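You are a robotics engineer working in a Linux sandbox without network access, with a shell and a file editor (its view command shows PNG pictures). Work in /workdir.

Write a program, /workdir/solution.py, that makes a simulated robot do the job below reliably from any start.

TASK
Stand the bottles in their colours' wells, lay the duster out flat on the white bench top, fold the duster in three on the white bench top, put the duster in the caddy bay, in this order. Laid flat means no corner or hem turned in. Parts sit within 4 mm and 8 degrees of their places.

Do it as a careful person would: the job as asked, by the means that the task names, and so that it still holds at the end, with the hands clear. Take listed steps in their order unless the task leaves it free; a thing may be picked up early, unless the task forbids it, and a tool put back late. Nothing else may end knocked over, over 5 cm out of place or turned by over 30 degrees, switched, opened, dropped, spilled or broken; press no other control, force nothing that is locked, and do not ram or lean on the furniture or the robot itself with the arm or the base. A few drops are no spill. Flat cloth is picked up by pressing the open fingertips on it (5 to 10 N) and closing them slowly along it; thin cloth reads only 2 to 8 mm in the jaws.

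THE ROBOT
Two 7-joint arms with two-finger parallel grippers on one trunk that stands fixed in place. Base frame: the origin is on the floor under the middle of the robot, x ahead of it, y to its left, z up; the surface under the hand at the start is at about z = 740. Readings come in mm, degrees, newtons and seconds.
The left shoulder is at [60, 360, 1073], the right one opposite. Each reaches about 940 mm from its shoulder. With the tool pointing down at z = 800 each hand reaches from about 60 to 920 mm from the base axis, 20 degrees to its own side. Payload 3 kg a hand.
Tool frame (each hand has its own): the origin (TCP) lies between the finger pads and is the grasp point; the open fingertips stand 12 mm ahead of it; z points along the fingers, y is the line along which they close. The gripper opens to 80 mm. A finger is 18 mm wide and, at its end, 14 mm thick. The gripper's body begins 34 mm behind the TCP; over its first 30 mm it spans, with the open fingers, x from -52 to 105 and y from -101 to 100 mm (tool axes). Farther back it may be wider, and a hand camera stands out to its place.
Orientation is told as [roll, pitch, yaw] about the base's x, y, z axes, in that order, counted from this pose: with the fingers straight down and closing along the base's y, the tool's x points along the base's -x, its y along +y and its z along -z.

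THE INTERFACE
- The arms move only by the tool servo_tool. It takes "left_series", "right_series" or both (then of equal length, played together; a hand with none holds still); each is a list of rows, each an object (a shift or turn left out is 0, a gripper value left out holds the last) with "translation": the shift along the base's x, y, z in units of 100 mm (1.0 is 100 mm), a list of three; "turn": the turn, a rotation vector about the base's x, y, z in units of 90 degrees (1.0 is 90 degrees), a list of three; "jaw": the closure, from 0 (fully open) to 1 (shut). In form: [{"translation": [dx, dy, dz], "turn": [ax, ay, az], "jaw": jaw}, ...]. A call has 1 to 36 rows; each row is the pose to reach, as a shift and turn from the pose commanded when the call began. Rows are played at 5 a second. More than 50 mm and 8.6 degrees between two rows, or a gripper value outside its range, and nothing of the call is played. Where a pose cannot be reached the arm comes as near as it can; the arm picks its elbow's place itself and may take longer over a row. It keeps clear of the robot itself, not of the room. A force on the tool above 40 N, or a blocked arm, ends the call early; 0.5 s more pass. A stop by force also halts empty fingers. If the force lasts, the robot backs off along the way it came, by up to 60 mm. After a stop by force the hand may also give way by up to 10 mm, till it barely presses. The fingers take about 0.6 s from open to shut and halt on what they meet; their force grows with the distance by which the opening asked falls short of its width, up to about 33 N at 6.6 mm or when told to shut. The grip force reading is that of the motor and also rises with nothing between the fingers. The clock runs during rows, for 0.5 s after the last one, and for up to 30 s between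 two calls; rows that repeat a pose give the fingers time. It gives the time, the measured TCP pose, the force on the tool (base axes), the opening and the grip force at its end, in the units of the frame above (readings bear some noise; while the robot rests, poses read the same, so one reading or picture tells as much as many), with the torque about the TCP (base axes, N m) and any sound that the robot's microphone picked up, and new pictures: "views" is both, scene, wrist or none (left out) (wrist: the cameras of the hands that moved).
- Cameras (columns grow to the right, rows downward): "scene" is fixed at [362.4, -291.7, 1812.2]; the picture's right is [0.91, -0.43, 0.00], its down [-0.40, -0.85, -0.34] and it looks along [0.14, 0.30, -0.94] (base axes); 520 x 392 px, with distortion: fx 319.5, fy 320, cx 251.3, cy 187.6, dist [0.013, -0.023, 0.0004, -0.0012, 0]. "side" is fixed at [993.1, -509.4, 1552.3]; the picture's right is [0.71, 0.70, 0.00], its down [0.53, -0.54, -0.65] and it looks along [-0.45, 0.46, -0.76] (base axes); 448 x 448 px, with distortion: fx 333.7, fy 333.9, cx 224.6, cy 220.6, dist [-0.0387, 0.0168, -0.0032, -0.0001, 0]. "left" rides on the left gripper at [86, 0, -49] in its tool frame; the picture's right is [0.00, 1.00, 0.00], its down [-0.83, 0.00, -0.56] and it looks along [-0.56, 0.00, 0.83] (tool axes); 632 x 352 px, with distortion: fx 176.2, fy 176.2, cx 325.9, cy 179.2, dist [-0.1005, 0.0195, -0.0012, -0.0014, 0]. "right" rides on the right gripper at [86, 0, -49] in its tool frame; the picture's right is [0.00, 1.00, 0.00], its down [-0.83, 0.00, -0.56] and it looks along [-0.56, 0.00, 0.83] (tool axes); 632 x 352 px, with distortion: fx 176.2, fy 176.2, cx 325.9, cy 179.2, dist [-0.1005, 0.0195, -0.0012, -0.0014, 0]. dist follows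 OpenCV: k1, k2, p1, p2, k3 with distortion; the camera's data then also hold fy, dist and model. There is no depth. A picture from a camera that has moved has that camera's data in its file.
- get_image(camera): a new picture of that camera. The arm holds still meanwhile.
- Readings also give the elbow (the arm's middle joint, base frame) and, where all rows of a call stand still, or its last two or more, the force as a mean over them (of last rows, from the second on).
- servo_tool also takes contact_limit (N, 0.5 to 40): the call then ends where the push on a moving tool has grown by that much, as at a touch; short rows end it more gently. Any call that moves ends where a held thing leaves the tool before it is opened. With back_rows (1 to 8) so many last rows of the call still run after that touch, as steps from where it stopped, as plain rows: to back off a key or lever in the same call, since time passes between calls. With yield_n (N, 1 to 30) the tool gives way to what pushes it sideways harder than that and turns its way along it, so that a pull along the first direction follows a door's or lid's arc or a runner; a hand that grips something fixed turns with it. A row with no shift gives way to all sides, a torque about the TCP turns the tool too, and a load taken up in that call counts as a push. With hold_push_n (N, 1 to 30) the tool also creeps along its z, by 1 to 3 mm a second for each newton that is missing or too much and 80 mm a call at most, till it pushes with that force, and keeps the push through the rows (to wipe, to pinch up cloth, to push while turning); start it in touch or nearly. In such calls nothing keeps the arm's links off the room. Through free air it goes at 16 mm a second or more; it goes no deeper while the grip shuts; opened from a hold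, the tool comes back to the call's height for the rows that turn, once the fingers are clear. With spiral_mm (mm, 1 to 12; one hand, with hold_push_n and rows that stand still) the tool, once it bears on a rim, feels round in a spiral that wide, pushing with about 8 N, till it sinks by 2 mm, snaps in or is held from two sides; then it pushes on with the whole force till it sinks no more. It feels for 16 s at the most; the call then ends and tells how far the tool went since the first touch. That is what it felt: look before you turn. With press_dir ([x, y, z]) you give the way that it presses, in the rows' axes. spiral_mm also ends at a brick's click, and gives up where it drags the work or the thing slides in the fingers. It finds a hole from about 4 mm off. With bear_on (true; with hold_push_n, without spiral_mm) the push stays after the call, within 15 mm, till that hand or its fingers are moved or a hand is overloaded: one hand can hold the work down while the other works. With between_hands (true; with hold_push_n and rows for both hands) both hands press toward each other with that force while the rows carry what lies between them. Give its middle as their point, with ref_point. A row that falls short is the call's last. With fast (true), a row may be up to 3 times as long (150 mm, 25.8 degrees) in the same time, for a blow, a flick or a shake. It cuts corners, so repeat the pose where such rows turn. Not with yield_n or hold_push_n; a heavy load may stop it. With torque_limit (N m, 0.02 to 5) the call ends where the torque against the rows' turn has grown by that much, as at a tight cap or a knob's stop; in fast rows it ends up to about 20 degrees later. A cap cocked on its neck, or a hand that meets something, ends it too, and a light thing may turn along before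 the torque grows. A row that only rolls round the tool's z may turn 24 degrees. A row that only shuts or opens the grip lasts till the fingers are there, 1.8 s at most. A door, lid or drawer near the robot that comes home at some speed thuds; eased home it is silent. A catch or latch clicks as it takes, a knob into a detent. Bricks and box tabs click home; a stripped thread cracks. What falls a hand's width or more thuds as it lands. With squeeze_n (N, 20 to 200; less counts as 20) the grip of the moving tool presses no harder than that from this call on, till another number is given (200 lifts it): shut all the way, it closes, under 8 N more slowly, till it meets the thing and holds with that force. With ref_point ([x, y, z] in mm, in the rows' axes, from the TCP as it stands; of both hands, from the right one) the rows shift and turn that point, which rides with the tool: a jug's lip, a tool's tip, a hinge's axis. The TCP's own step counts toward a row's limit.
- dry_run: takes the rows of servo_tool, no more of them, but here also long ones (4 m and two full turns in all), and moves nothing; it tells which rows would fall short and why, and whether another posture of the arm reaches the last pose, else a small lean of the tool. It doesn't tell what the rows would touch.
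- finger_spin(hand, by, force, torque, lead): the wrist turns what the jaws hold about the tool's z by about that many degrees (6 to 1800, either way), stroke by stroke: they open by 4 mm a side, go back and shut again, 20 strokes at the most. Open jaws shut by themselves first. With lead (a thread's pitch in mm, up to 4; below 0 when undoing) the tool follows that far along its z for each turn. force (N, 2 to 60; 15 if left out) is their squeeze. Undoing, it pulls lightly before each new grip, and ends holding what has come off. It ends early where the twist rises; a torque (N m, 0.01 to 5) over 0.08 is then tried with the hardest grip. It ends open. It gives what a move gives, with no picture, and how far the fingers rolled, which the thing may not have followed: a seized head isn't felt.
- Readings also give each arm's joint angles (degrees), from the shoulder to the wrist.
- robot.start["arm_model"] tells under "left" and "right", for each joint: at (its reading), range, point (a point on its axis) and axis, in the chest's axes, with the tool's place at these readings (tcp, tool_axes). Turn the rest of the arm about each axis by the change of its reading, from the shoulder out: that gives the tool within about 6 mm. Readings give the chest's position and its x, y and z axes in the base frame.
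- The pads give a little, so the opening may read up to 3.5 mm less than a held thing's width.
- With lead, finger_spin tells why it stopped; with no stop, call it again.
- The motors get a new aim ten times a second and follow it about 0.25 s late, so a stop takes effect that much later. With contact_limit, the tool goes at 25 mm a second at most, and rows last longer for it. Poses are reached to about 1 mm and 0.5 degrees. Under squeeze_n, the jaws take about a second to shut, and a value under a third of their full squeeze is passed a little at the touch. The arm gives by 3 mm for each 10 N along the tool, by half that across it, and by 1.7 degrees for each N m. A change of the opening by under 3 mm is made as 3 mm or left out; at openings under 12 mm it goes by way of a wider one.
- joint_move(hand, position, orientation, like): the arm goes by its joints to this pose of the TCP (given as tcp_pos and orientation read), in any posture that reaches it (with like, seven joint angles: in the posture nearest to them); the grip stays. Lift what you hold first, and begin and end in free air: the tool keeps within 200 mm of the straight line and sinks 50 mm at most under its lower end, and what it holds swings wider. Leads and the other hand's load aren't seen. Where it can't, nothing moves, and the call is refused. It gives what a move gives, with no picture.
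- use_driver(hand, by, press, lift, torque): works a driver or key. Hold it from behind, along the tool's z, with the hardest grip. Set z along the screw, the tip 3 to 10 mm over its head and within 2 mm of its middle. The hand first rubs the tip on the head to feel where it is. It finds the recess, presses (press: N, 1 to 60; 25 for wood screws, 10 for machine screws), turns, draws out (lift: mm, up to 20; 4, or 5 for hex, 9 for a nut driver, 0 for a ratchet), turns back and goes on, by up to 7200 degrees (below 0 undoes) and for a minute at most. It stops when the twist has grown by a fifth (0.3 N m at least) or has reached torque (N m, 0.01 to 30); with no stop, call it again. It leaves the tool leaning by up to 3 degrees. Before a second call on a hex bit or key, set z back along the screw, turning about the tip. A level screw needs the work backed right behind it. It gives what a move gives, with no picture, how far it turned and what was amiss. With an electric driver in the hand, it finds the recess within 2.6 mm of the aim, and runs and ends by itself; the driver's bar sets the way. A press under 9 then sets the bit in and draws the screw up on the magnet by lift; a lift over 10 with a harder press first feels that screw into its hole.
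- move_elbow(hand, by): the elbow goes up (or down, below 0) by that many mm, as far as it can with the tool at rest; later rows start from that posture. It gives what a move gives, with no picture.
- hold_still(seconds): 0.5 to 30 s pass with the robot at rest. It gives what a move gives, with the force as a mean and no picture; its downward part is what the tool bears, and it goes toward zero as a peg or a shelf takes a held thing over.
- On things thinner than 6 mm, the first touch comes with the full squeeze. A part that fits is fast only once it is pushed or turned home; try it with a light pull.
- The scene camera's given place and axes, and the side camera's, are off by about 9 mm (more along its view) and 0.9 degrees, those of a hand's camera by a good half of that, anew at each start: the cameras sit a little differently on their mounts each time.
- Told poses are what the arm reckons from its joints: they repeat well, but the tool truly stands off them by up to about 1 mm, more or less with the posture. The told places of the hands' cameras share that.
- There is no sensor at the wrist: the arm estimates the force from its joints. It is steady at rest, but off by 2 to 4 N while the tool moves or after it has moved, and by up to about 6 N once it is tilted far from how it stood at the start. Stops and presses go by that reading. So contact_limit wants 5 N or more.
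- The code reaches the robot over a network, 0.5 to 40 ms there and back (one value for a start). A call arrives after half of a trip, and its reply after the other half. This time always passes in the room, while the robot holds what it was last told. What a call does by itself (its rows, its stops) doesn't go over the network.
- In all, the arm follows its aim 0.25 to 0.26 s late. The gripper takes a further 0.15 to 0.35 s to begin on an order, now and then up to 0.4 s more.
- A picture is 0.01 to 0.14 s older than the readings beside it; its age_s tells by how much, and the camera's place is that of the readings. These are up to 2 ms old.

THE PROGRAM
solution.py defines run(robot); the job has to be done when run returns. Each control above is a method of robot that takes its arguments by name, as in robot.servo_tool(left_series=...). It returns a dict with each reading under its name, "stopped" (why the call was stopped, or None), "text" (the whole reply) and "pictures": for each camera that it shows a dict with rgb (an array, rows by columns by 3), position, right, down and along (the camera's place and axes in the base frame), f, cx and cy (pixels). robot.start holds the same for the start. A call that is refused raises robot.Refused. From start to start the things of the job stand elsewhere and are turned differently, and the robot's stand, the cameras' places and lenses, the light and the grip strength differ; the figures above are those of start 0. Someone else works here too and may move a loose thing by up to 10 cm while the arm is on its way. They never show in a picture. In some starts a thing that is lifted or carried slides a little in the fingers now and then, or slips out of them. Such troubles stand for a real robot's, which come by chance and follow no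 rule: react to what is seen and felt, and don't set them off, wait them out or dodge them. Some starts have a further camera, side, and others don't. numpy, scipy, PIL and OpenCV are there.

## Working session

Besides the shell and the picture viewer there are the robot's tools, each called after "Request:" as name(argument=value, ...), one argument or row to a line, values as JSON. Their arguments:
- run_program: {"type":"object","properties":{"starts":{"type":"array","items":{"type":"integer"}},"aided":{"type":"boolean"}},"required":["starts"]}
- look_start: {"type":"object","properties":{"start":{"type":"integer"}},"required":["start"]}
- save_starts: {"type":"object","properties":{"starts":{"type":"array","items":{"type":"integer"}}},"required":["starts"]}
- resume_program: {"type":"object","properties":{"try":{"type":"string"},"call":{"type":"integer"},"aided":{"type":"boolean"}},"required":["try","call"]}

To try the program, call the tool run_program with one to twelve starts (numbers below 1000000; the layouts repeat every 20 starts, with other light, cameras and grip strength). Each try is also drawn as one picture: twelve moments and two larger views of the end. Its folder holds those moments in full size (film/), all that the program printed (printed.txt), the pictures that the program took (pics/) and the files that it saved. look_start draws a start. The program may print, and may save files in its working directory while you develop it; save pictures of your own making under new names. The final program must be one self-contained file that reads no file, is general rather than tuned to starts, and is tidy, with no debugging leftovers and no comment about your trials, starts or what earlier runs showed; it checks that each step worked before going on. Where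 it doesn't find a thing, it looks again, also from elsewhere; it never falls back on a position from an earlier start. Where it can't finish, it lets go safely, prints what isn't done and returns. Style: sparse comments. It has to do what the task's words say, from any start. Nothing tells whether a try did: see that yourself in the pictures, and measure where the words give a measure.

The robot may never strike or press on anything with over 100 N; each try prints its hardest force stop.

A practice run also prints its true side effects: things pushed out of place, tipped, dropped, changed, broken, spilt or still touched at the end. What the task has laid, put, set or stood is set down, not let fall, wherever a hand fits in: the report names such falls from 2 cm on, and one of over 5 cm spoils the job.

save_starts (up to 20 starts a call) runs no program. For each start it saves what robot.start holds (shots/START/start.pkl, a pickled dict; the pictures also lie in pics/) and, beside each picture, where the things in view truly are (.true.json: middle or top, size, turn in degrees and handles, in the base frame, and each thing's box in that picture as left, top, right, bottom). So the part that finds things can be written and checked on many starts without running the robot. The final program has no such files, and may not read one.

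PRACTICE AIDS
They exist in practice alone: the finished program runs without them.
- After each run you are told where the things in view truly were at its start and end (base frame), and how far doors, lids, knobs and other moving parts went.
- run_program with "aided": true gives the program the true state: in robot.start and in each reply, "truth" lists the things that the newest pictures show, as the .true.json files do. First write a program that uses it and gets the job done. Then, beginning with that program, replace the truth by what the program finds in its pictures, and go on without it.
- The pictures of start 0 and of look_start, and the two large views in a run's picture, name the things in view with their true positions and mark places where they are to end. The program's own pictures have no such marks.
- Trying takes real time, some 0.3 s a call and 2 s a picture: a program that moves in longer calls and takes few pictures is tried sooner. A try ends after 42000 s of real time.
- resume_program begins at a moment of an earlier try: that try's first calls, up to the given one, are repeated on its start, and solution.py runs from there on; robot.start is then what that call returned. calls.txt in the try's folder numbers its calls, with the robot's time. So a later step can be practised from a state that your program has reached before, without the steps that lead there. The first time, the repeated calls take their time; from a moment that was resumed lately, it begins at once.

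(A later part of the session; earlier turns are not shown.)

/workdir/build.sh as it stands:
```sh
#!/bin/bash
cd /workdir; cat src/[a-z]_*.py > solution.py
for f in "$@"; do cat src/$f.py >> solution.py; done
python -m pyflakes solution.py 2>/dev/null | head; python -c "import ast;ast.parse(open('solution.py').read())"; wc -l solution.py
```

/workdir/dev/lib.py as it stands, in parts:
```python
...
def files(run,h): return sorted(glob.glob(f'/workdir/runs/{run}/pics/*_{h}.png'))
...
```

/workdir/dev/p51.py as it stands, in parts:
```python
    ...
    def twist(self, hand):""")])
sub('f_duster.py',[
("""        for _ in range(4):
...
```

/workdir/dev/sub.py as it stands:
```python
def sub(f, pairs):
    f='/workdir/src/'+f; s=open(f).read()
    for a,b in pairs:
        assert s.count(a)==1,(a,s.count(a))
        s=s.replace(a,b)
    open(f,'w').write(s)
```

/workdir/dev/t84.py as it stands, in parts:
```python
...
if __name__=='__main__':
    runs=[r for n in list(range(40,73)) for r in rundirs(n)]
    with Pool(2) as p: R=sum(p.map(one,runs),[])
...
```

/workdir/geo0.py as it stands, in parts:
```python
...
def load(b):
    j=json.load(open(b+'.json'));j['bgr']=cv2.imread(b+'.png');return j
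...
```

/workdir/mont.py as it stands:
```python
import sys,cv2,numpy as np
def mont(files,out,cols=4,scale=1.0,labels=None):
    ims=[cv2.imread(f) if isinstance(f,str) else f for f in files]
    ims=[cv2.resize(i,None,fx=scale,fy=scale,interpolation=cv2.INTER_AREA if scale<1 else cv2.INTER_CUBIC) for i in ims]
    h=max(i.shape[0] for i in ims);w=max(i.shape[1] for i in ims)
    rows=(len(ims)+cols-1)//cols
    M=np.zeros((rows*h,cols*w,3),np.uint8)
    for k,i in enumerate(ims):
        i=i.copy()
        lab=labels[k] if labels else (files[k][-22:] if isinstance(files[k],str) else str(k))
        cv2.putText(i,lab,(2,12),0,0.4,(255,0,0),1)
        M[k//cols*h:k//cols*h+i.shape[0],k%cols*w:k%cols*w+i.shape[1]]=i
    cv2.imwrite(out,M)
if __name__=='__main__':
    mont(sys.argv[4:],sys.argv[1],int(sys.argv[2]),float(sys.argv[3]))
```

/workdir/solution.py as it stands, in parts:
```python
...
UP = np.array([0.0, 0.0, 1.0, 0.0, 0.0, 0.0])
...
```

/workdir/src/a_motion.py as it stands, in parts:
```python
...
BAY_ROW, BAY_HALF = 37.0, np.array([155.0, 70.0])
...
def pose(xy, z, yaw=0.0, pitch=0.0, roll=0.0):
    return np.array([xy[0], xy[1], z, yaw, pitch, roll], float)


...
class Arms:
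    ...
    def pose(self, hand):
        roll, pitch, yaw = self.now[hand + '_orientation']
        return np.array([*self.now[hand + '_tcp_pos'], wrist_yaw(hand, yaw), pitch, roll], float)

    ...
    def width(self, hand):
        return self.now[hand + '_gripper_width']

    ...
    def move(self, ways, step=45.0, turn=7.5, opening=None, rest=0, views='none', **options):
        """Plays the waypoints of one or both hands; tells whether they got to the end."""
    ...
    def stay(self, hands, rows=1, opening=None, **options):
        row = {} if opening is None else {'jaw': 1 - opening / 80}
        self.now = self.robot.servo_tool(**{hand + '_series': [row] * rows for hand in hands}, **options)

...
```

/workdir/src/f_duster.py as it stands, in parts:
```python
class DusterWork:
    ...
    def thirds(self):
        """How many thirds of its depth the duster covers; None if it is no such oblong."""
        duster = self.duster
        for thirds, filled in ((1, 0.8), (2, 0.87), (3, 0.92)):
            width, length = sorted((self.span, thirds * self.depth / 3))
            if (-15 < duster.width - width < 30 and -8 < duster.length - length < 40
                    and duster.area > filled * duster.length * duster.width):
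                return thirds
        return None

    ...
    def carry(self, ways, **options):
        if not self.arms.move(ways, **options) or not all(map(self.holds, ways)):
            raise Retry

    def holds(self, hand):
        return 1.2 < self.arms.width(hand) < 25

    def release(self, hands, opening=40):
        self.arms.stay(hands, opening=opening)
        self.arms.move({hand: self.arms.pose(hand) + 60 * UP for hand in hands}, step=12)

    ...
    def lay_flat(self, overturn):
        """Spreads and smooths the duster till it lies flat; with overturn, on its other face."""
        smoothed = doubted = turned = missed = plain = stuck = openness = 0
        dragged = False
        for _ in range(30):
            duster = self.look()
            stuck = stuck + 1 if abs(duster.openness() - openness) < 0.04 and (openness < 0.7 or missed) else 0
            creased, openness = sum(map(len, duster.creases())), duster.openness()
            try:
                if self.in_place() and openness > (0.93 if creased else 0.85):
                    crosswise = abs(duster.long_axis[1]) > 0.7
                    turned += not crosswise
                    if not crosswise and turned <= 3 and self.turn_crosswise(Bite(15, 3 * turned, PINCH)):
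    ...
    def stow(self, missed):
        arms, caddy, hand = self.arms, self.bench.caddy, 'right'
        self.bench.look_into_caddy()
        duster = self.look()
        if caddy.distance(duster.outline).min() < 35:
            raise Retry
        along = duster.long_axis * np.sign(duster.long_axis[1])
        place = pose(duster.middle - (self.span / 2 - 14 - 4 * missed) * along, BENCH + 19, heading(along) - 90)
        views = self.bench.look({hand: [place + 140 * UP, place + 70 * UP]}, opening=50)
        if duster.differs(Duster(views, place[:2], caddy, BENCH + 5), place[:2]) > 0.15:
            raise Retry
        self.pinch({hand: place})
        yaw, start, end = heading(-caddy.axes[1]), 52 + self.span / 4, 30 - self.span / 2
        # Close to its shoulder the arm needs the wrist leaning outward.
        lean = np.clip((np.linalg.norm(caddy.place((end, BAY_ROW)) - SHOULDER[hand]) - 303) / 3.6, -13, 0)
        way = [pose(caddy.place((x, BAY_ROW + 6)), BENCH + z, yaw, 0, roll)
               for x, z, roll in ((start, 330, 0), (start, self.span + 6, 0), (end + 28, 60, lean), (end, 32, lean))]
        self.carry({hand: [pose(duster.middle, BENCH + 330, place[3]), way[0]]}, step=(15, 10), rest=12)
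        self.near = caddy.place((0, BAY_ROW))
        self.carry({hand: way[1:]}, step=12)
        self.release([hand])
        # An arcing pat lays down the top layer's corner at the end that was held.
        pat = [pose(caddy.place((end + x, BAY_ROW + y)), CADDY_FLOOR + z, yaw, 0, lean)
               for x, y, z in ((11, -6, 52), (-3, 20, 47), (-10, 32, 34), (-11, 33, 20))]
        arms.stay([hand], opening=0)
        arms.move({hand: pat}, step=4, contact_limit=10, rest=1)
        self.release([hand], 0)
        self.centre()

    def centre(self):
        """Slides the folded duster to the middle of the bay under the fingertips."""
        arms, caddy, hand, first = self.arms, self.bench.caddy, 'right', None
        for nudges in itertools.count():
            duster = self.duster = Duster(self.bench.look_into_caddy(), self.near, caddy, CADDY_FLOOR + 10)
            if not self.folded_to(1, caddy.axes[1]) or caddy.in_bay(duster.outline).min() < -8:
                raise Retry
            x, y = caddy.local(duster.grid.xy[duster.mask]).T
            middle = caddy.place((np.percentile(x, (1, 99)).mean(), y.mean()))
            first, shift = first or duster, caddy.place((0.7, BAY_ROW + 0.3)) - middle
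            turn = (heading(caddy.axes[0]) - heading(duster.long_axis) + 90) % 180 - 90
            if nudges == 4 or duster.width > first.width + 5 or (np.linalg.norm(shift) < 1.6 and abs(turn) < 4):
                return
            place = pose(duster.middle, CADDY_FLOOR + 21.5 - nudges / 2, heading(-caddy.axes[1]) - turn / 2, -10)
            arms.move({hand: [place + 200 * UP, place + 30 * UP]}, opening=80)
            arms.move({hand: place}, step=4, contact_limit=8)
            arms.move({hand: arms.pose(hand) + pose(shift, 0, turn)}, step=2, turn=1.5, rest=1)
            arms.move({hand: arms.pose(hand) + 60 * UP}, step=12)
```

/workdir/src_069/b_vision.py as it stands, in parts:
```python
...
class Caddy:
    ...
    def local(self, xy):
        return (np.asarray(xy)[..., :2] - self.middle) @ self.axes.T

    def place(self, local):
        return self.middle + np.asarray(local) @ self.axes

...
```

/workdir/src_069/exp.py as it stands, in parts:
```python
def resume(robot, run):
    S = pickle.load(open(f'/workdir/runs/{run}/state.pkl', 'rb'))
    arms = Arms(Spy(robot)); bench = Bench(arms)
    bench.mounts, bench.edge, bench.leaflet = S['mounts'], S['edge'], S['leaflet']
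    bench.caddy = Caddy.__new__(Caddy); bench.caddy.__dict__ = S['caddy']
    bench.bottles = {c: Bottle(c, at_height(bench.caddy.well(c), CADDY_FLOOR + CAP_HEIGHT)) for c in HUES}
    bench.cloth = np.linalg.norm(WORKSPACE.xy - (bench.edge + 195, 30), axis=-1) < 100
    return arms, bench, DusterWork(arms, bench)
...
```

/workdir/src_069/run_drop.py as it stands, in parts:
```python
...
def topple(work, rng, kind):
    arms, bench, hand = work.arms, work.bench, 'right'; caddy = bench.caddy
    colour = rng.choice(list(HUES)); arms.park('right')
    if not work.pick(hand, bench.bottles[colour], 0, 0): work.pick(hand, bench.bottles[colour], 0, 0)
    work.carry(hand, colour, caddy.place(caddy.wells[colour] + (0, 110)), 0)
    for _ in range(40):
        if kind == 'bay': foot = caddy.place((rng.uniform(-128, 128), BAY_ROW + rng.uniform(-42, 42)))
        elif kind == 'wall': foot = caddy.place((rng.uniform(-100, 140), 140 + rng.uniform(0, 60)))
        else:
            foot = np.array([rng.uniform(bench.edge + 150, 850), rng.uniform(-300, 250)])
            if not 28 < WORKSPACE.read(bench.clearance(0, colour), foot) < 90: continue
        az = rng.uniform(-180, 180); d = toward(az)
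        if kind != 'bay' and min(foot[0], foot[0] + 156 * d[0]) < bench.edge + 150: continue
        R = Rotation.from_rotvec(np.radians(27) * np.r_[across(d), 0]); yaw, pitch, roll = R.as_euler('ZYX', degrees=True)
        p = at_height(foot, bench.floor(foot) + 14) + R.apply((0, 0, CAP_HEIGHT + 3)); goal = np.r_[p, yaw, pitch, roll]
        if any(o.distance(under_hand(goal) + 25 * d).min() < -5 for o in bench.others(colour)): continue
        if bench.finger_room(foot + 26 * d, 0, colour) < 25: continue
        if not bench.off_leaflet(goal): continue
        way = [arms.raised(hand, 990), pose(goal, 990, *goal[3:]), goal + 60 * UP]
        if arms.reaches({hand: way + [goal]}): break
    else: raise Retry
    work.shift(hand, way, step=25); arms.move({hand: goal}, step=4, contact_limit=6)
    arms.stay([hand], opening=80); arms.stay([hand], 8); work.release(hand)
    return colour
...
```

View /tmp/o.png

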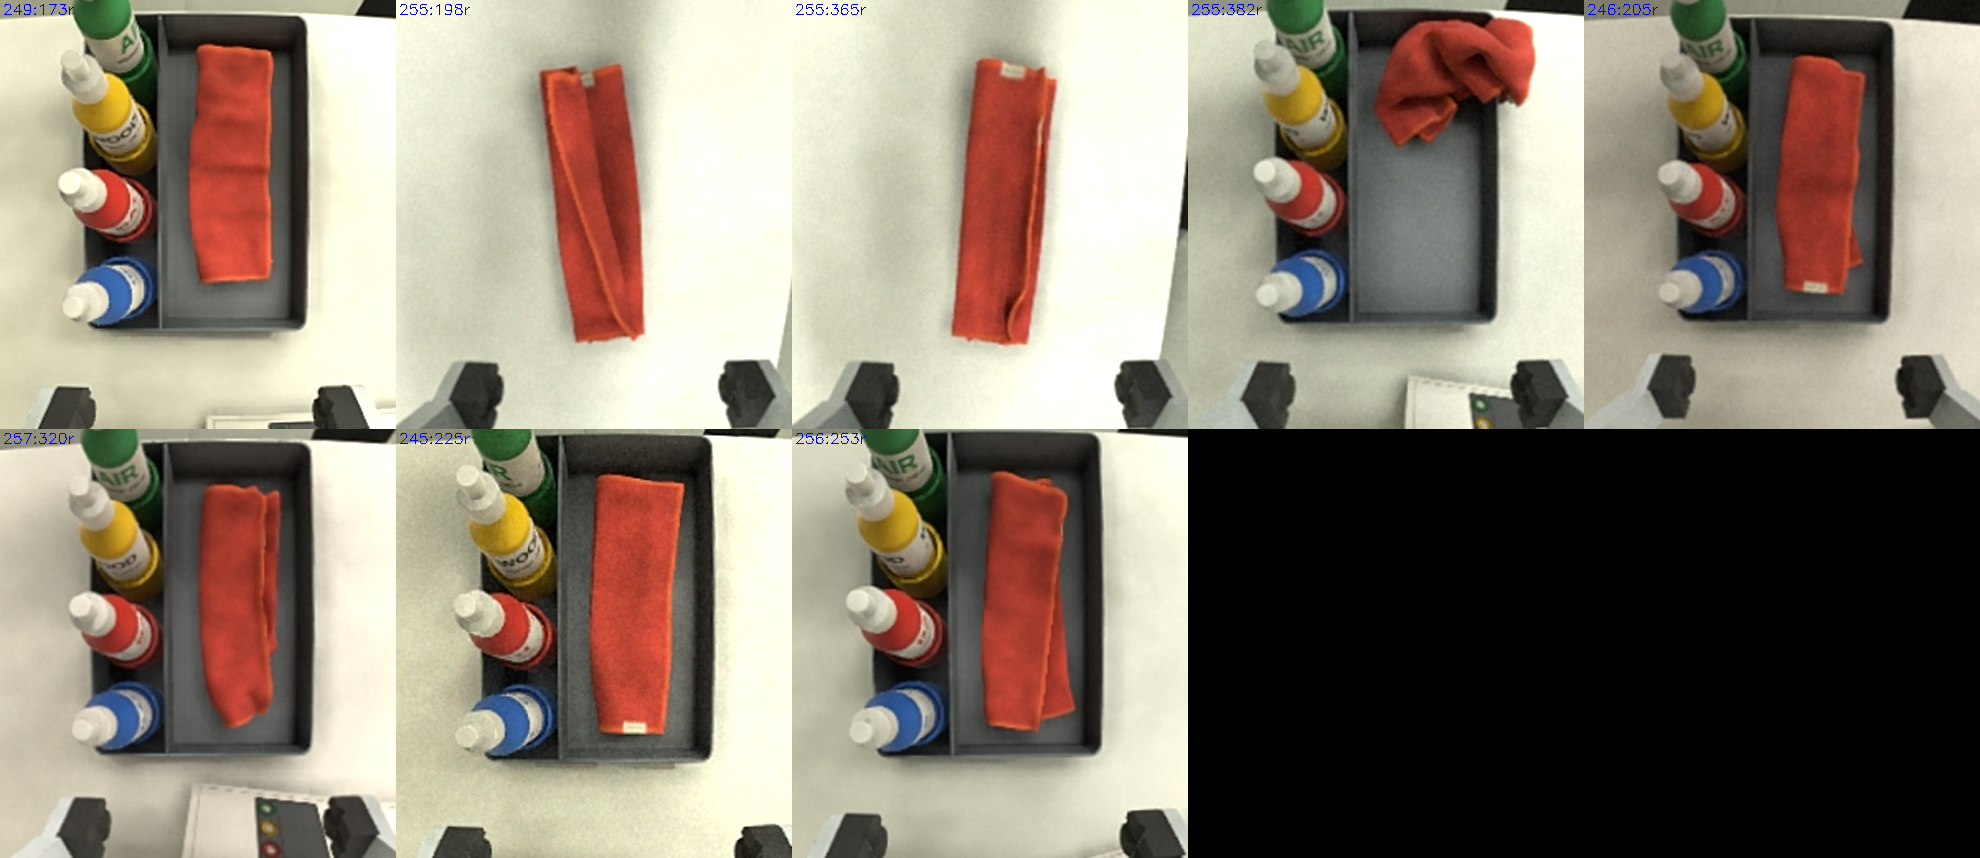

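```bash
cd /workdir; cat > src/run_t.py <<'EOF'


def run(robot):
    import json
    P = json.load(open('/workdir/dev/par.json'))
    arms, bench, d = resume(robot, P['run']); caddy, hand = bench.caddy, 'right'
    def tell(tag):
        r = arms.robot.get_image(camera='left'); t = [t for t in r['truth'] if t['name'] == 'duster'][0]
        print(tag, arms.width(hand), [[*(caddy.local(np.array(k)) - (0, BAY_ROW)).astype(int).tolist(), int(k[2] - 744)] for k in t['own_corners'] + [t['centre'], arms.pose(hand)[:3]]], t['top_z'] - 744)
        arms.robot.get_image(camera='right')
    arms.move({'left': pose(caddy.place((-60, 300)), 900, 0, 0, -50)})
    tell('down'); here = arms.pose(hand)
    for opening, dx, dy, dz in P['steps']:
        if dx is None: arms.stay([hand], opening=opening)
        else: arms.move({hand: here + pose((dx, dy), dz)}, step=12)
        tell(f'{opening} {dz}')
EOF
echo '{"run":"075_start255","steps":[[40,null,0,0],[40,0,0,30],[40,0,0,60],[80,null,0,0],[80,0,0,90]]}' > dev/par.json; ./build.sh debug exp run_t; cd dev; sed -i 's/list(range(40,73))/(72,75)/' t84.py; python t84.py; python t85.py
```

```text
1801 solution.py
50 20
35 20
0 p3 [] 1.77 4.3 [-0.44]
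0 p1 [] 1.64 4.7 [-1.17]
0 mean [] 3.34 7.9 [0.66]
0 lo [] 2.88 9.5 [128.96]
0 hi [] 2.59 4.8 [-131.3]
0 lo ['hi'] 1.89 5.8 [-11.33   0.54]
0 mean ['p1'] 1.69 4.6 [-0.94  0.87]
0 mean ['flap'] 3.42 8.6 [ 4.98 -0.07]
0 mean ['flap', 'area'] 3.66 7.6 [34.52 -0.01 -0.4 ]
0 mean ['lo', 'hi'] 2.13 7.1 [0.75 0.44 0.43]
0 mean ['lo', 'hi', 'flap'] 2.19 7.2 [ 0.99  0.44  0.43 -0.01]
1 p3 [] 1.37 3.6 [-0.67]
1 p1 [] 1.74 4.8 [-0.97]
1 mean [] 1.19 3.7 [-0.59]
1 lo [] 1.53 3.6 [43.25]
1 hi [] 3.56 10.0 [-45.19]
1 lo ['hi'] 1.33 2.7 [24.36  0.21]
1 mean ['p1'] 1.11 4.0 [-0.38 -0.57]
1 mean ['flap'] 1.26 3.7 [-2.84  0.03]
1 mean ['flap', 'area'] 1.17 2.6 [ 8.75  0.06 -0.16]
1 mean ['lo', 'hi'] 0.95 3.2 [14.17  0.09 -0.24]
1 mean ['lo', 'hi', 'flap'] 0.96 3.0 [12.97  0.17 -0.21  0.05]
072/240 1, 072/241 -1, 072/241 -2, 072/242 -1, 072/242 -1, 072/243 3, 072/244 -0, 072/248 2, 072/248 2, 072/251 1, 072/251 0, 072/253 -0, 072/253 0, 075/245 2, 075/245 3, 075/246 5, 075/246 6, 075/247 3, 075/249 1, 075/249 1, 075/250 2, 075/250 2, 075/252 2, 075/254 0, 075/255 0, 075/255 -1, 075/256 2, 075/257 1, 075/257 1, 075/257 1, 075/257 1, 075/258 1, 075/258 -0, 075/259 1, 075/259 1
```

Request:
resume_program(
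  try="075_start255",
  call=373,
  aided=true,
)

```text
start 255: the program ran to its end; ended at 937 s after 18 calls; force stops 0; side effects: none; picture: runs/076_start255/film.png
truly, at the start (base frame, mm): glass cleaner bottle middle [630.0, 417.0, 818.0], turned -8.0 degrees; bath cleaner bottle middle [709.0, 202.0, 818.0], turned 172.0 degrees; wood polish bottle middle [492.0, 295.0, 818.0], turned -65.0 degrees; air freshener bottle middle [401.0, 354.0, 818.0], turned -165.0 degrees; duster middle [420.0, 162.0, 755.0], its own corners [[451.0, 169.0, 742.0], [526.0, 97.0, 742.0], [404.0, 49.0, 743.0], [309.0, 189.0, 748.0]], 46% lying open; white bench top top [645.0, -50.0, 740.0], turned -90.0 degrees; caddy bay top [475.0, -313.0, 744.0], turned -90.0 degrees; caddy middle [475.0, -350.0, 767.0], turned -90.0 degrees; caddy leaflet middle [837.0, -136.0, 873.0], turned -100.0 degrees
truly, at the end (base frame, mm): glass cleaner bottle middle [591.0, -424.0, 822.0], turned -9.0 degrees; bath cleaner bottle middle [514.0, -423.0, 822.0], turned 171.0 degrees; wood polish bottle middle [436.0, -424.0, 822.0], turned -63.0 degrees; air freshener bottle middle [360.0, -424.0, 822.0], turned -171.0 degrees; duster middle [453.0, -329.0, 753.0], its own corners [[592.0, -361.0, 755.0], [580.0, -316.0, 775.0], [328.0, -282.0, 774.0], [345.0, -346.0, 765.0]], 34% lying open; white bench top top [645.0, -50.0, 740.0], turned -90.0 degrees; caddy bay top [475.0, -313.0, 744.0], turned -90.0 degrees; caddy middle [475.0, -350.0, 767.0], turned -90.0 degrees; caddy leaflet middle [837.0, -136.0, 873.0], turned -100.0 degrees
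down 4.3 [[118, -49, 11], [107, -4, 32], [-97, 26, 43], [-117, -27, 26], [-17, -15, 10], [-103, 5, 29]] 47.0
40 0 40.3 [[118, -48, 11], [107, -4, 32], [-113, 38, 34], [-119, -28, 22], [-15, -15, 10], [-103, 5, 29]] 44.0
40 30 40.3 [[118, -48, 11], [107, -4, 32], [-115, 38, 53], [-116, -22, 36], [-17, -14, 12], [-103, 5, 59]] 70.0
40 60 40.3 [[118, -49, 11], [107, -4, 32], [-117, 39, 84], [-107, -13, 59], [-17, -13, 19], [-103, 5, 89]] 100.0
80 0 79.9 [[118, -49, 11], [106, -4, 31], [-145, 30, 30], [-128, -33, 21], [-20, -16, 9], [-103, 5, 89]] 41.0
80 90 79.9 [[118, -49, 11], [106, -4, 31], [-145, 30, 30], [-128, -33, 21], [-20, -16, 9], [-104, 5, 119]] 41.0
```

```bash
cd /workdir; echo '{"run":"075_start255","steps":[[40,null,0,0],[40,0,0,18],[76,null,0,0],[76,0,0,60],[0,null,0,0]]}' > dev/par.json; cd dev; python - <<'EOF'
from lib import *
F=files('076_start255','left')[-6:]; G=files('076_start255','right')[-6:]
a=np.hstack([cv2.resize(cv2.imread(f)[100:230,270:390],None,fx=2.6,fy=2.6,interpolation=cv2.INTER_CUBIC) for f in F])
b=np.hstack([cv2.resize(cv2.imread(f)[112:352,206:446],None,fx=1.3,fy=1.3,interpolation=cv2.INTER_CUBIC) for f in G])
cv2.imwrite('/tmp/o.png',np.vstack([a,b]))
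EOF
```

```text
(no output)
```

View /tmp/o.png

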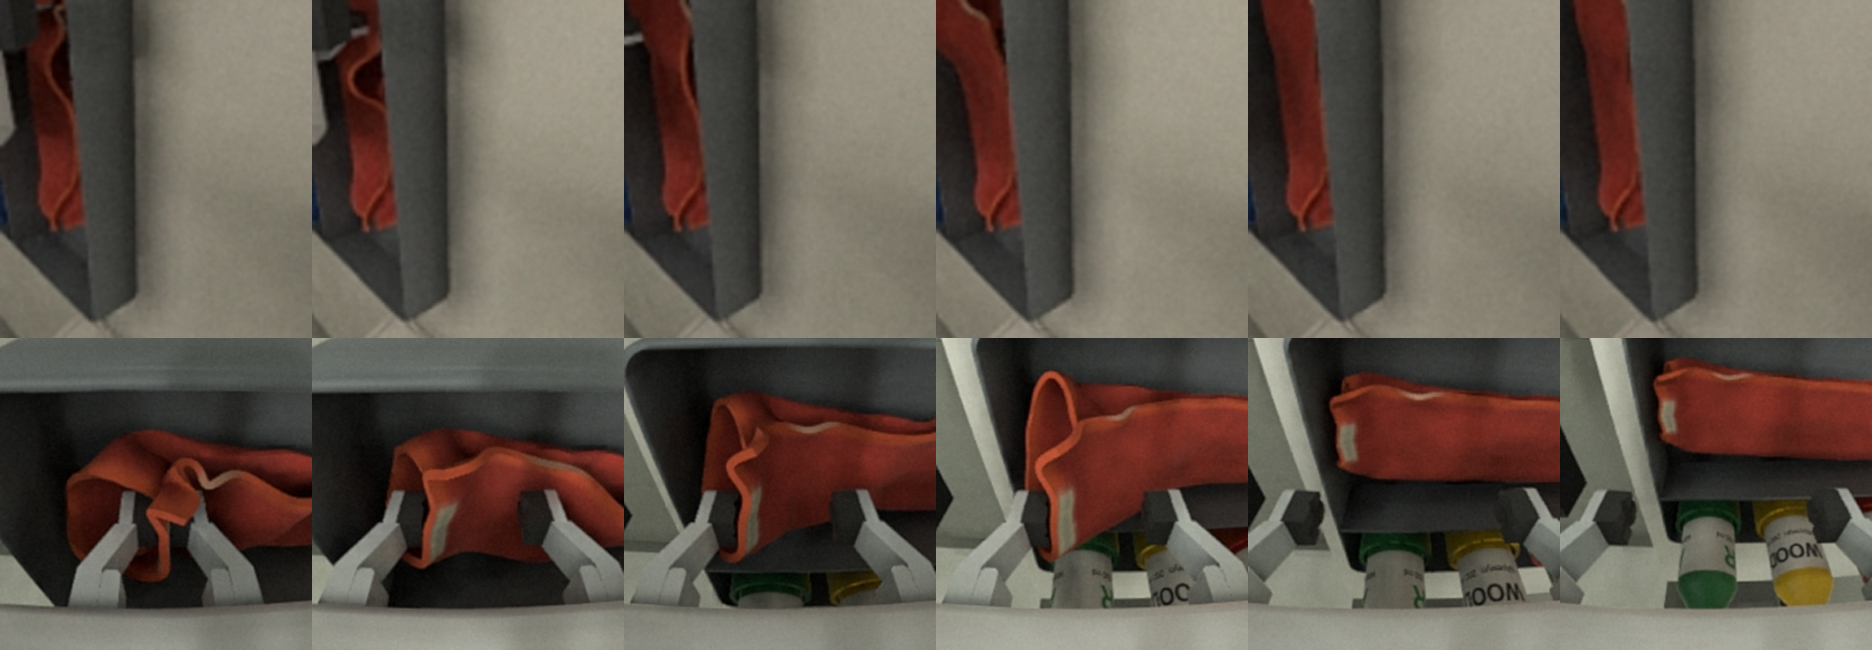

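Request:
resume_program(
  try="075_start255",
  call=373,
  aided=true,
)

```text
start 255: the program ran to its end; ended at 937 s after 18 calls; force stops 0; side effects: none; picture: runs/077_start255/film.png
truly, at the start (base frame, mm): glass cleaner bottle middle [630.0, 417.0, 818.0], turned -8.0 degrees; bath cleaner bottle middle [709.0, 202.0, 818.0], turned 172.0 degrees; wood polish bottle middle [492.0, 295.0, 818.0], turned -65.0 degrees; air freshener bottle middle [401.0, 354.0, 818.0], turned -165.0 degrees; duster middle [420.0, 162.0, 755.0], its own corners [[451.0, 169.0, 742.0], [526.0, 97.0, 742.0], [404.0, 49.0, 743.0], [309.0, 189.0, 748.0]], 46% lying open; white bench top top [645.0, -50.0, 740.0], turned -90.0 degrees; caddy bay top [475.0, -313.0, 744.0], turned -90.0 degrees; caddy middle [475.0, -350.0, 767.0], turned -90.0 degrees; caddy leaflet middle [837.0, -136.0, 873.0], turned -100.0 degrees
truly, at the end (base frame, mm): glass cleaner bottle middle [590.0, -423.0, 822.0], turned -9.0 degrees; bath cleaner bottle middle [513.0, -423.0, 822.0], turned 171.0 degrees; wood polish bottle middle [436.0, -424.0, 822.0], turned -63.0 degrees; air freshener bottle middle [359.0, -424.0, 822.0], turned -171.0 degrees; duster middle [454.0, -328.0, 753.0], its own corners [[592.0, -360.0, 755.0], [581.0, -316.0, 776.0], [331.0, -282.0, 774.0], [347.0, -344.0, 762.0]], 34% lying open; white bench top top [645.0, -50.0, 740.0], turned -90.0 degrees; caddy bay top [474.0, -313.0, 744.0], turned -90.0 degrees; caddy middle [475.0, -350.0, 767.0], turned -90.0 degrees; caddy leaflet middle [837.0, -136.0, 873.0], turned -100.0 degrees
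down 4.3 [[118, -49, 11], [107, -4, 32], [-97, 25, 43], [-117, -28, 26], [-17, -15, 10], [-103, 4, 29]] 46.0
40 0 40.3 [[118, -48, 11], [107, -4, 32], [-113, 38, 33], [-119, -28, 21], [-15, -15, 10], [-103, 5, 28]] 43.0
40 18 40.3 [[118, -48, 11], [107, -4, 32], [-113, 38, 43], [-120, -25, 29], [-17, -15, 11], [-103, 5, 47]] 59.0
76 0 76.3 [[118, -48, 11], [107, -4, 32], [-140, 31, 32], [-125, -31, 19], [-18, -15, 9], [-103, 5, 47]] 47.0
76 60 76.3 [[118, -48, 11], [107, -4, 32], [-142, 30, 30], [-126, -31, 18], [-19, -15, 9], [-104, 4, 89]] 40.0
0 0 0.0 [[118, -48, 11], [107, -4, 32], [-142, 30, 30], [-126, -31, 18], [-19, -15, 9], [-104, 4, 89]] 40.0
```

```bash
cd /workdir/dev; python - <<'EOF'
from sub import sub
sub('f_duster.py',[
('-8 < duster.length - length','-14 < duster.length - length'),
('30 - self.span / 2','38 - self.span / 2'),
('''        self.carry({hand: way[1:]}, step=12)
        self.release([hand])
''','''        self.carry({hand: way[1:]}, step=12)
        self.release([hand], rise=22)
        self.release([hand], 72, rise=38)
'''),
('''        arms.stay([hand], opening=0)
        arms.move({hand: pat}''','''        arms.stay([hand], opening=0)
        if self.holds(hand):
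            raise Retry
        arms.move({hand: pat}'''),
('''    def release(self, hands, opening=40):''','''    def release(self, hands, opening=40, rise=60):'''),
('''self.arms.pose(hand) + 60 * UP for hand in hands}''','''self.arms.pose(hand) + rise * UP for hand in hands}'''),
('for _ in range(30):','for _ in range(40):'),
('(0.7, BAY_ROW + 0.3)','(1.2, BAY_ROW + 0.6)'),
('> 0.15:','> 0.17:'),
])
EOF
cd ..; ./build.sh; cp -r src src_078; cp solution.py solution_078.py
```

```text
1678 solution.py
```

Request:
run_program(
  starts=[260,261,262,263,264,265,266,267,268,269,270,271],
)

```text
start 260: the program ran to its end; ended at 554 s after 227 calls; force stops 0; side effects: none; picture: runs/078_start260/film.png
truly, at the start (base frame, mm): glass cleaner bottle middle [425.0, 234.0, 818.0], turned 104.0 degrees; bath cleaner bottle middle [735.0, 175.0, 818.0], turned -13.0 degrees; wood polish bottle middle [765.0, 369.0, 818.0], turned 138.0 degrees; air freshener bottle middle [607.0, 210.0, 818.0], turned 55.0 degrees; duster middle [498.0, 61.0, 756.0], its own corners [[530.0, 73.0, 742.0], [598.0, -12.0, 742.0], [473.0, -46.0, 751.0], [394.0, 107.0, 746.0]], 44% lying open; white bench top top [745.0, -100.0, 740.0], turned -90.0 degrees; caddy bay top [575.0, -363.0, 744.0], turned -90.0 degrees; caddy middle [575.0, -400.0, 767.0], turned -90.0 degrees
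truly, at the end (base frame, mm): glass cleaner bottle middle [691.0, -474.0, 822.0], turned 101.0 degrees; bath cleaner bottle middle [614.0, -474.0, 822.0], turned -9.0 degrees; wood polish bottle middle [537.0, -473.0, 822.0], turned 137.0 degrees; air freshener bottle middle [459.0, -474.0, 822.0], turned 56.0 degrees; duster middle [574.0, -361.0, 752.0], its own corners [[705.0, -335.0, 767.0], [702.0, -382.0, 763.0], [451.0, -377.0, 751.0], [453.0, -329.0, 763.0]], 34% lying open; white bench top top [745.0, -100.0, 740.0], turned -90.0 degrees; caddy bay top [575.0, -363.0, 744.0], turned -90.0 degrees; caddy middle [575.0, -400.0, 767.0], turned -90.0 degrees

start 261: the program ran to its end; ended at 646 s after 275 calls; force stops 0; side effects: none; picture: runs/078_start261/film.png
truly, at the start (base frame, mm): glass cleaner bottle middle [575.0, 196.0, 818.0], turned 151.0 degrees; bath cleaner bottle middle [477.0, 352.0, 818.0], turned 158.0 degrees; wood polish bottle middle [572.0, 358.0, 818.0], turned 162.0 degrees; air freshener bottle middle [667.0, 337.0, 818.0], turned 178.0 degrees; duster middle [403.0, 172.0, 755.0], its own corners [[428.0, 177.0, 742.0], [496.0, 93.0, 742.0], [377.0, 68.0, 742.0], [307.0, 194.0, 745.0]], 44% lying open; white bench top top [645.0, 0.0, 740.0], turned -90.0 degrees; caddy bay top [475.0, -263.0, 744.0], turned -90.0 degrees; caddy middle [475.0, -300.0, 767.0], turned -90.0 degrees
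truly, at the end (base frame, mm): glass cleaner bottle middle [591.0, -372.0, 822.0], turned 153.0 degrees; bath cleaner bottle middle [514.0, -373.0, 822.0], turned 158.0 degrees; wood polish bottle middle [437.0, -373.0, 822.0], turned 162.0 degrees; air freshener bottle middle [359.0, -374.0, 822.0], turned -135.0 degrees; duster middle [476.0, -262.0, 753.0], its own corners [[606.0, -236.0, 776.0], [609.0, -292.0, 754.0], [349.0, -282.0, 759.0], [346.0, -226.0, 758.0]], 34% lying open; white bench top top [645.0, 0.0, 740.0], turned -90.0 degrees; caddy bay top [475.0, -262.0, 744.0], turned -90.0 degrees; caddy middle [475.0, -300.0, 767.0], turned -90.0 degrees

start 262: the program ran to its end; ended at 528 s after 227 calls; force stops 0; side effects: none; picture: runs/078_start262/film.png
truly, at the start (base frame, mm): glass cleaner bottle middle [462.0, 288.0, 818.0], turned -7.0 degrees; bath cleaner bottle middle [542.0, 171.0, 818.0], turned -104.0 degrees; wood polish bottle middle [417.0, 384.0, 818.0], turned 104.0 degrees; air freshener bottle middle [557.0, 301.0, 818.0], turned -166.0 degrees; duster middle [400.0, 155.0, 755.0], its own corners [[434.0, 161.0, 742.0], [492.0, 69.0, 742.0], [352.0, 41.0, 750.0], [299.0, 214.0, 749.0]], 48% lying open; white bench top top [595.0, -50.0, 740.0], turned -90.0 degrees; caddy bay top [425.0, -313.0, 744.0], turned -90.0 degrees; caddy leaflet middle [729.0, 11.0, 873.0], turned -87.0 degrees; caddy middle [425.0, -350.0, 767.0], turned -90.0 degrees
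truly, at the end (base frame, mm): glass cleaner bottle middle [542.0, -423.0, 822.0], turned -9.0 degrees; bath cleaner bottle middle [464.0, -423.0, 822.0], turned -102.0 degrees; wood polish bottle middle [387.0, -423.0, 822.0], turned 99.0 degrees; air freshener bottle middle [309.0, -424.0, 822.0], turned -167.0 degrees; duster middle [423.0, -313.0, 752.0], its own corners [[562.0, -280.0, 761.0], [548.0, -331.0, 761.0], [290.0, -317.0, 754.0], [304.0, -264.0, 760.0]], 36% lying open; white bench top top [595.0, -50.0, 740.0], turned -90.0 degrees; caddy bay top [425.0, -312.0, 744.0], turned -90.0 degrees; caddy middle [425.0, -350.0, 767.0], turned -90.0 degrees

start 263: the program ran to its end; ended at 690 s after 283 calls; force stops 0; side effects: none; picture: runs/078_start263/film.png
truly, at the start (base frame, mm): glass cleaner bottle middle [556.0, 366.0, 818.0], turned 119.0 degrees; bath cleaner bottle middle [463.0, 292.0, 818.0], turned 82.0 degrees; wood polish bottle middle [276.0, 349.0, 818.0], turned 154.0 degrees; air freshener bottle middle [640.0, 155.0, 818.0], turned -7.0 degrees; duster middle [385.0, 106.0, 755.0], its own corners [[400.0, 152.0, 742.0], [493.0, 65.0, 742.0], [396.0, -5.0, 759.0], [280.0, 101.0, 750.0]], 41% lying open; white bench top top [595.0, -100.0, 740.0], turned -90.0 degrees; caddy bay top [425.0, -363.0, 744.0], turned -90.0 degrees; caddy leaflet middle [768.0, -122.0, 873.0], turned -101.0 degrees; caddy middle [425.0, -400.0, 767.0], turned -90.0 degrees
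truly, at the end (base frame, mm): glass cleaner bottle middle [540.0, -475.0, 822.0], turned 119.0 degrees; bath cleaner bottle middle [463.0, -473.0, 822.0], turned 82.0 degrees; wood polish bottle middle [386.0, -473.0, 822.0], turned 154.0 degrees; air freshener bottle middle [309.0, -473.0, 822.0], turned -7.0 degrees; duster middle [426.0, -363.0, 754.0], its own corners [[551.0, -364.0, 750.0], [552.0, -330.0, 761.0], [294.0, -318.0, 764.0], [317.0, -379.0, 761.0]], 36% lying open; white bench top top [595.0, -100.0, 740.0], turned -90.0 degrees; caddy bay top [425.0, -363.0, 744.0], turned -90.0 degrees; caddy middle [425.0, -400.0, 767.0], turned -90.0 degrees

start 264: the program ran to its end; ended at 736 s after 308 calls; force stops 0; side effects: none; picture: runs/078_start264/film.png
truly, at the start (base frame, mm): glass cleaner bottle middle [560.0, 253.0, 818.0], turned 144.0 degrees; bath cleaner bottle middle [679.0, 150.0, 818.0], turned -29.0 degrees; wood polish bottle middle [772.0, 218.0, 818.0], turned 73.0 degrees; air freshener bottle middle [655.0, 430.0, 818.0], turned 36.0 degrees; duster middle [534.0, 66.0, 754.0], its own corners [[572.0, 70.0, 742.0], [622.0, -21.0, 742.0], [483.0, -46.0, 744.0], [437.0, 151.0, 742.0]], 49% lying open; white bench top top [745.0, -100.0, 740.0], turned -90.0 degrees; caddy bay top [575.0, -363.0, 744.0], turned -90.0 degrees; caddy middle [575.0, -400.0, 767.0], turned -90.0 degrees
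truly, at the end (base frame, mm): glass cleaner bottle middle [691.0, -473.0, 822.0], turned 145.0 degrees; bath cleaner bottle middle [613.0, -473.0, 822.0], turned 99.0 degrees; wood polish bottle middle [536.0, -474.0, 822.0], turned 79.0 degrees; air freshener bottle middle [459.0, -475.0, 822.0], turned 35.0 degrees; duster middle [576.0, -362.0, 752.0], its own corners [[446.0, -390.0, 764.0], [456.0, -314.0, 765.0], [701.0, -318.0, 755.0], [706.0, -374.0, 752.0]], 35% lying open; white bench top top [745.0, -100.0, 740.0], turned -90.0 degrees; caddy bay top [575.0, -363.0, 744.0], turned -90.0 degrees; caddy middle [575.0, -400.0, 767.0], turned -90.0 degrees

start 265: the program ran to its end; ended at 386 s after 164 calls; force stops 0; side effects: hk green on the floor; picture: runs/078_start265/film.png
truly, at the start (base frame, mm): glass cleaner bottle middle [846.0, 174.0, 818.0], turned 12.0 degrees; bath cleaner bottle middle [736.0, 193.0, 818.0], turned -5.0 degrees; wood polish bottle middle [820.0, 306.0, 818.0], turned 50.0 degrees; air freshener bottle middle [554.0, 375.0, 818.0], turned 136.0 degrees; duster middle [498.0, 157.0, 755.0], its own corners [[524.0, 152.0, 742.0], [591.0, 76.0, 742.0], [441.0, 40.0, 742.0], [390.0, 212.0, 748.0]], 46% lying open; white bench top top [745.0, -50.0, 740.0], turned -90.0 degrees; caddy bay top [575.0, -313.0, 744.0], turned -90.0 degrees; caddy middle [575.0, -350.0, 767.0], turned -90.0 degrees
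truly, at the end (base frame, mm): glass cleaner bottle middle [690.0, -424.0, 822.0], turned 11.0 degrees; bath cleaner bottle middle [614.0, -424.0, 822.0], turned -8.0 degrees; wood polish bottle middle [537.0, -424.0, 822.0], turned 47.0 degrees; air freshener bottle middle [-65.0, -844.0, 24.0], turned 145.0 degrees; duster middle [498.0, 157.0, 755.0], its own corners [[524.0, 152.0, 742.0], [591.0, 76.0, 742.0], [441.0, 40.0, 742.0], [390.0, 212.0, 748.0]], 46% lying open; white bench top top [745.0, -50.0, 740.0], turned -90.0 degrees; caddy bay top [575.0, -313.0, 744.0], turned -90.0 degrees; caddy middle [575.0, -350.0, 767.0], turned -90.0 degrees
Not done: the bottles are not all in their wells, and the duster is not put away (not in its well: green).

start 266: the program ran to its end; ended at 664 s after 295 calls; force stops 0; side effects: none; picture: runs/078_start266/film.png
truly, at the start (base frame, mm): glass cleaner bottle middle [374.0, 302.0, 818.0], turned -76.0 degrees; bath cleaner bottle middle [570.0, 158.0, 818.0], turned -136.0 degrees; wood polish bottle middle [755.0, 327.0, 818.0], turned -61.0 degrees; air freshener bottle middle [491.0, 305.0, 818.0], turned -178.0 degrees; duster middle [395.0, 160.0, 757.0], its own corners [[417.0, 168.0, 742.0], [485.0, 80.0, 742.0], [358.0, 66.0, 743.0], [295.0, 215.0, 748.0]], 43% lying open; white bench top top [645.0, -50.0, 740.0], turned -90.0 degrees; caddy bay top [475.0, -313.0, 744.0], turned -90.0 degrees; caddy middle [475.0, -350.0, 767.0], turned -90.0 degrees; caddy leaflet middle [871.0, 15.0, 873.0], turned -84.0 degrees
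truly, at the end (base frame, mm): glass cleaner bottle middle [591.0, -424.0, 822.0], turned -79.0 degrees; bath cleaner bottle middle [514.0, -424.0, 822.0], turned -136.0 degrees; wood polish bottle middle [438.0, -424.0, 822.0], turned -65.0 degrees; air freshener bottle middle [359.0, -425.0, 822.0], turned 171.0 degrees; duster middle [470.0, -312.0, 753.0], its own corners [[343.0, -330.0, 752.0], [356.0, -262.0, 771.0], [612.0, -296.0, 764.0], [592.0, -342.0, 753.0]], 33% lying open; white bench top top [645.0, -50.0, 740.0], turned -90.0 degrees; caddy bay top [475.0, -313.0, 744.0], turned -90.0 degrees; caddy middle [475.0, -350.0, 767.0], turned -90.0 degrees

start 267: the program ran to its end; ended at 515 s after 220 calls; force stops 0; side effects: none; picture: runs/078_start267/film.png
truly, at the start (base frame, mm): glass cleaner bottle middle [438.0, 410.0, 818.0], turned -13.0 degrees; bath cleaner bottle middle [643.0, 189.0, 818.0], turned -6.0 degrees; wood polish bottle middle [559.0, 279.0, 818.0], turned 168.0 degrees; air freshener bottle middle [524.0, 370.0, 818.0], turned 148.0 degrees; duster middle [409.0, 160.0, 755.0], its own corners [[436.0, 164.0, 742.0], [506.0, 80.0, 742.0], [346.0, 51.0, 742.0], [302.0, 247.0, 742.0]], 49% lying open; white bench top top [645.0, 0.0, 740.0], turned -90.0 degrees; caddy bay top [475.0, -263.0, 744.0], turned -90.0 degrees; caddy leaflet middle [847.0, 65.0, 873.0], turned -102.0 degrees; caddy middle [475.0, -300.0, 767.0], turned -90.0 degrees
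truly, at the end (base frame, mm): glass cleaner bottle middle [590.0, -375.0, 822.0], turned -9.0 degrees; bath cleaner bottle middle [514.0, -373.0, 822.0], turned -7.0 degrees; wood polish bottle middle [437.0, -374.0, 822.0], turned 171.0 degrees; air freshener bottle middle [358.0, -374.0, 822.0], turned 153.0 degrees; duster middle [476.0, -262.0, 752.0], its own corners [[604.0, -235.0, 762.0], [606.0, -287.0, 762.0], [352.0, -283.0, 752.0], [352.0, -228.0, 769.0]], 35% lying open; white bench top top [645.0, 0.0, 740.0], turned -90.0 degrees; caddy bay top [475.0, -263.0, 744.0], turned -90.0 degrees; caddy middle [475.0, -300.0, 767.0], turned -90.0 degrees

start 268: the program ran to its end; ended at 655 s after 281 calls; force stops 0; side effects: none; picture: runs/078_start268/film.png
truly, at the start (base frame, mm): glass cleaner bottle middle [546.0, 294.0, 818.0], turned -12.0 degrees; bath cleaner bottle middle [801.0, 349.0, 818.0], turned -156.0 degrees; wood polish bottle middle [567.0, 383.0, 818.0], turned 20.0 degrees; air freshener bottle middle [677.0, 252.0, 818.0], turned 51.0 degrees; duster middle [573.0, 108.0, 755.0], its own corners [[589.0, 142.0, 742.0], [671.0, 48.0, 742.0], [567.0, -18.0, 742.0], [459.0, 121.0, 748.0]], 44% lying open; white bench top top [795.0, -100.0, 740.0], turned -90.0 degrees; caddy bay top [625.0, -363.0, 744.0], turned -90.0 degrees; caddy middle [625.0, -400.0, 767.0], turned -90.0 degrees
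truly, at the end (base frame, mm): glass cleaner bottle middle [741.0, -475.0, 822.0], turned -9.0 degrees; bath cleaner bottle middle [664.0, -473.0, 822.0], turned -153.0 degrees; wood polish bottle middle [587.0, -474.0, 822.0], turned 26.0 degrees; air freshener bottle middle [509.0, -474.0, 822.0], turned 45.0 degrees; duster middle [626.0, -366.0, 755.0], its own corners [[759.0, -330.0, 746.0], [736.0, -354.0, 756.0], [502.0, -369.0, 761.0], [500.0, -320.0, 755.0]], 33% lying open; white bench top top [795.0, -100.0, 740.0], turned -90.0 degrees; caddy bay top [625.0, -363.0, 744.0], turned -90.0 degrees; caddy middle [625.0, -400.0, 767.0], turned -90.0 degrees

start 269: the program ran to its end; ended at 492 s after 209 calls; force stops 0; side effects: none; picture: runs/078_start269/film.png
truly, at the start (base frame, mm): glass cleaner bottle middle [586.0, -53.0, 818.0], turned -8.0 degrees; bath cleaner bottle middle [655.0, 85.0, 818.0], turned -100.0 degrees; wood polish bottle middle [423.0, 304.0, 818.0], turned 22.0 degrees; air freshener bottle middle [597.0, 226.0, 818.0], turned -107.0 degrees; duster middle [386.0, 21.0, 756.0], its own corners [[416.0, 23.0, 745.0], [482.0, -56.0, 742.0], [348.0, -88.0, 742.0], [286.0, 74.0, 748.0]], 45% lying open; white bench top top [645.0, -150.0, 740.0], turned -90.0 degrees; caddy bay top [475.0, -413.0, 744.0], turned -90.0 degrees; caddy middle [475.0, -450.0, 767.0], turned -90.0 degrees; caddy leaflet middle [846.0, -229.0, 873.0], turned -90.0 degrees
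truly, at the end (base frame, mm): glass cleaner bottle middle [591.0, -525.0, 822.0], turned -9.0 degrees; bath cleaner bottle middle [513.0, -523.0, 822.0], turned -99.0 degrees; wood polish bottle middle [436.0, -524.0, 822.0], turned 25.0 degrees; air freshener bottle middle [359.0, -525.0, 822.0], turned -97.0 degrees; duster middle [474.0, -412.0, 751.0], its own corners [[611.0, -377.0, 766.0], [605.0, -430.0, 759.0], [342.0, -442.0, 758.0], [354.0, -376.0, 758.0]], 36% lying open; white bench top top [645.0, -150.0, 740.0], turned -90.0 degrees; caddy bay top [475.0, -413.0, 744.0], turned -90.0 degrees; caddy middle [475.0, -450.0, 767.0], turned -90.0 degrees

start 270: the program ran to its end; ended at 545 s after 220 calls; force stops 0; side effects: none; picture: runs/078_start270/film.png
truly, at the start (base frame, mm): glass cleaner bottle middle [549.0, 233.0, 818.0], turned -3.0 degrees; bath cleaner bottle middle [698.0, -36.0, 818.0], turned 138.0 degrees; wood polish bottle middle [590.0, 145.0, 818.0], turned -68.0 degrees; air freshener bottle middle [676.0, 134.0, 818.0], turned -109.0 degrees; duster middle [468.0, 105.0, 755.0], its own corners [[498.0, 113.0, 742.0], [571.0, 31.0, 742.0], [429.0, -8.0, 742.0], [361.0, 152.0, 747.0]], 46% lying open; white bench top top [695.0, -150.0, 740.0], turned -90.0 degrees; caddy bay top [525.0, -413.0, 744.0], turned -90.0 degrees; caddy middle [525.0, -450.0, 767.0], turned -90.0 degrees
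truly, at the end (base frame, mm): glass cleaner bottle middle [641.0, -523.0, 822.0], turned -6.0 degrees; bath cleaner bottle middle [564.0, -524.0, 822.0], turned 135.0 degrees; wood polish bottle middle [486.0, -523.0, 822.0], turned -65.0 degrees; air freshener bottle middle [409.0, -523.0, 822.0], turned -108.0 degrees; duster middle [523.0, -413.0, 752.0], its own corners [[659.0, -374.0, 759.0], [651.0, -415.0, 765.0], [399.0, -440.0, 761.0], [398.0, -369.0, 756.0]], 36% lying open; white bench top top [695.0, -150.0, 740.0], turned -90.0 degrees; caddy bay top [525.0, -413.0, 744.0], turned -90.0 degrees; caddy middle [525.0, -450.0, 767.0], turned -90.0 degrees

start 271: the program ran to its end; ended at 618 s after 249 calls; force stops 0; side effects: none; picture: runs/078_start271/film.png
truly, at the start (base frame, mm): glass cleaner bottle middle [327.0, 363.0, 818.0], turned -76.0 degrees; bath cleaner bottle middle [502.0, 230.0, 818.0], turned 71.0 degrees; wood polish bottle middle [531.0, 332.0, 818.0], turned -161.0 degrees; air freshener bottle middle [447.0, 352.0, 818.0], turned -42.0 degrees; duster middle [334.0, 175.0, 754.0], its own corners [[362.0, 176.0, 742.0], [434.0, 99.0, 742.0], [267.0, 57.0, 742.0], [236.0, 226.0, 749.0]], 48% lying open; white bench top top [595.0, 0.0, 740.0], turned -90.0 degrees; caddy bay top [425.0, -263.0, 744.0], turned -90.0 degrees; caddy leaflet middle [757.0, -30.0, 873.0], turned -102.0 degrees; caddy middle [425.0, -300.0, 767.0], turned -90.0 degrees
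truly, at the end (base frame, mm): glass cleaner bottle middle [541.0, -373.0, 822.0], turned -75.0 degrees; bath cleaner bottle middle [464.0, -373.0, 822.0], turned 71.0 degrees; wood polish bottle middle [386.0, -372.0, 822.0], turned -160.0 degrees; air freshener bottle middle [310.0, -375.0, 822.0], turned -43.0 degrees; duster middle [422.0, -264.0, 753.0], its own corners [[558.0, -241.0, 766.0], [553.0, -281.0, 757.0], [298.0, -271.0, 763.0], [308.0, -214.0, 754.0]], 33% lying open; white bench top top [595.0, 0.0, 740.0], turned -90.0 degrees; caddy bay top [425.0, -263.0, 744.0], turned -90.0 degrees; caddy middle [425.0, -300.0, 767.0], turned -90.0 degrees
```

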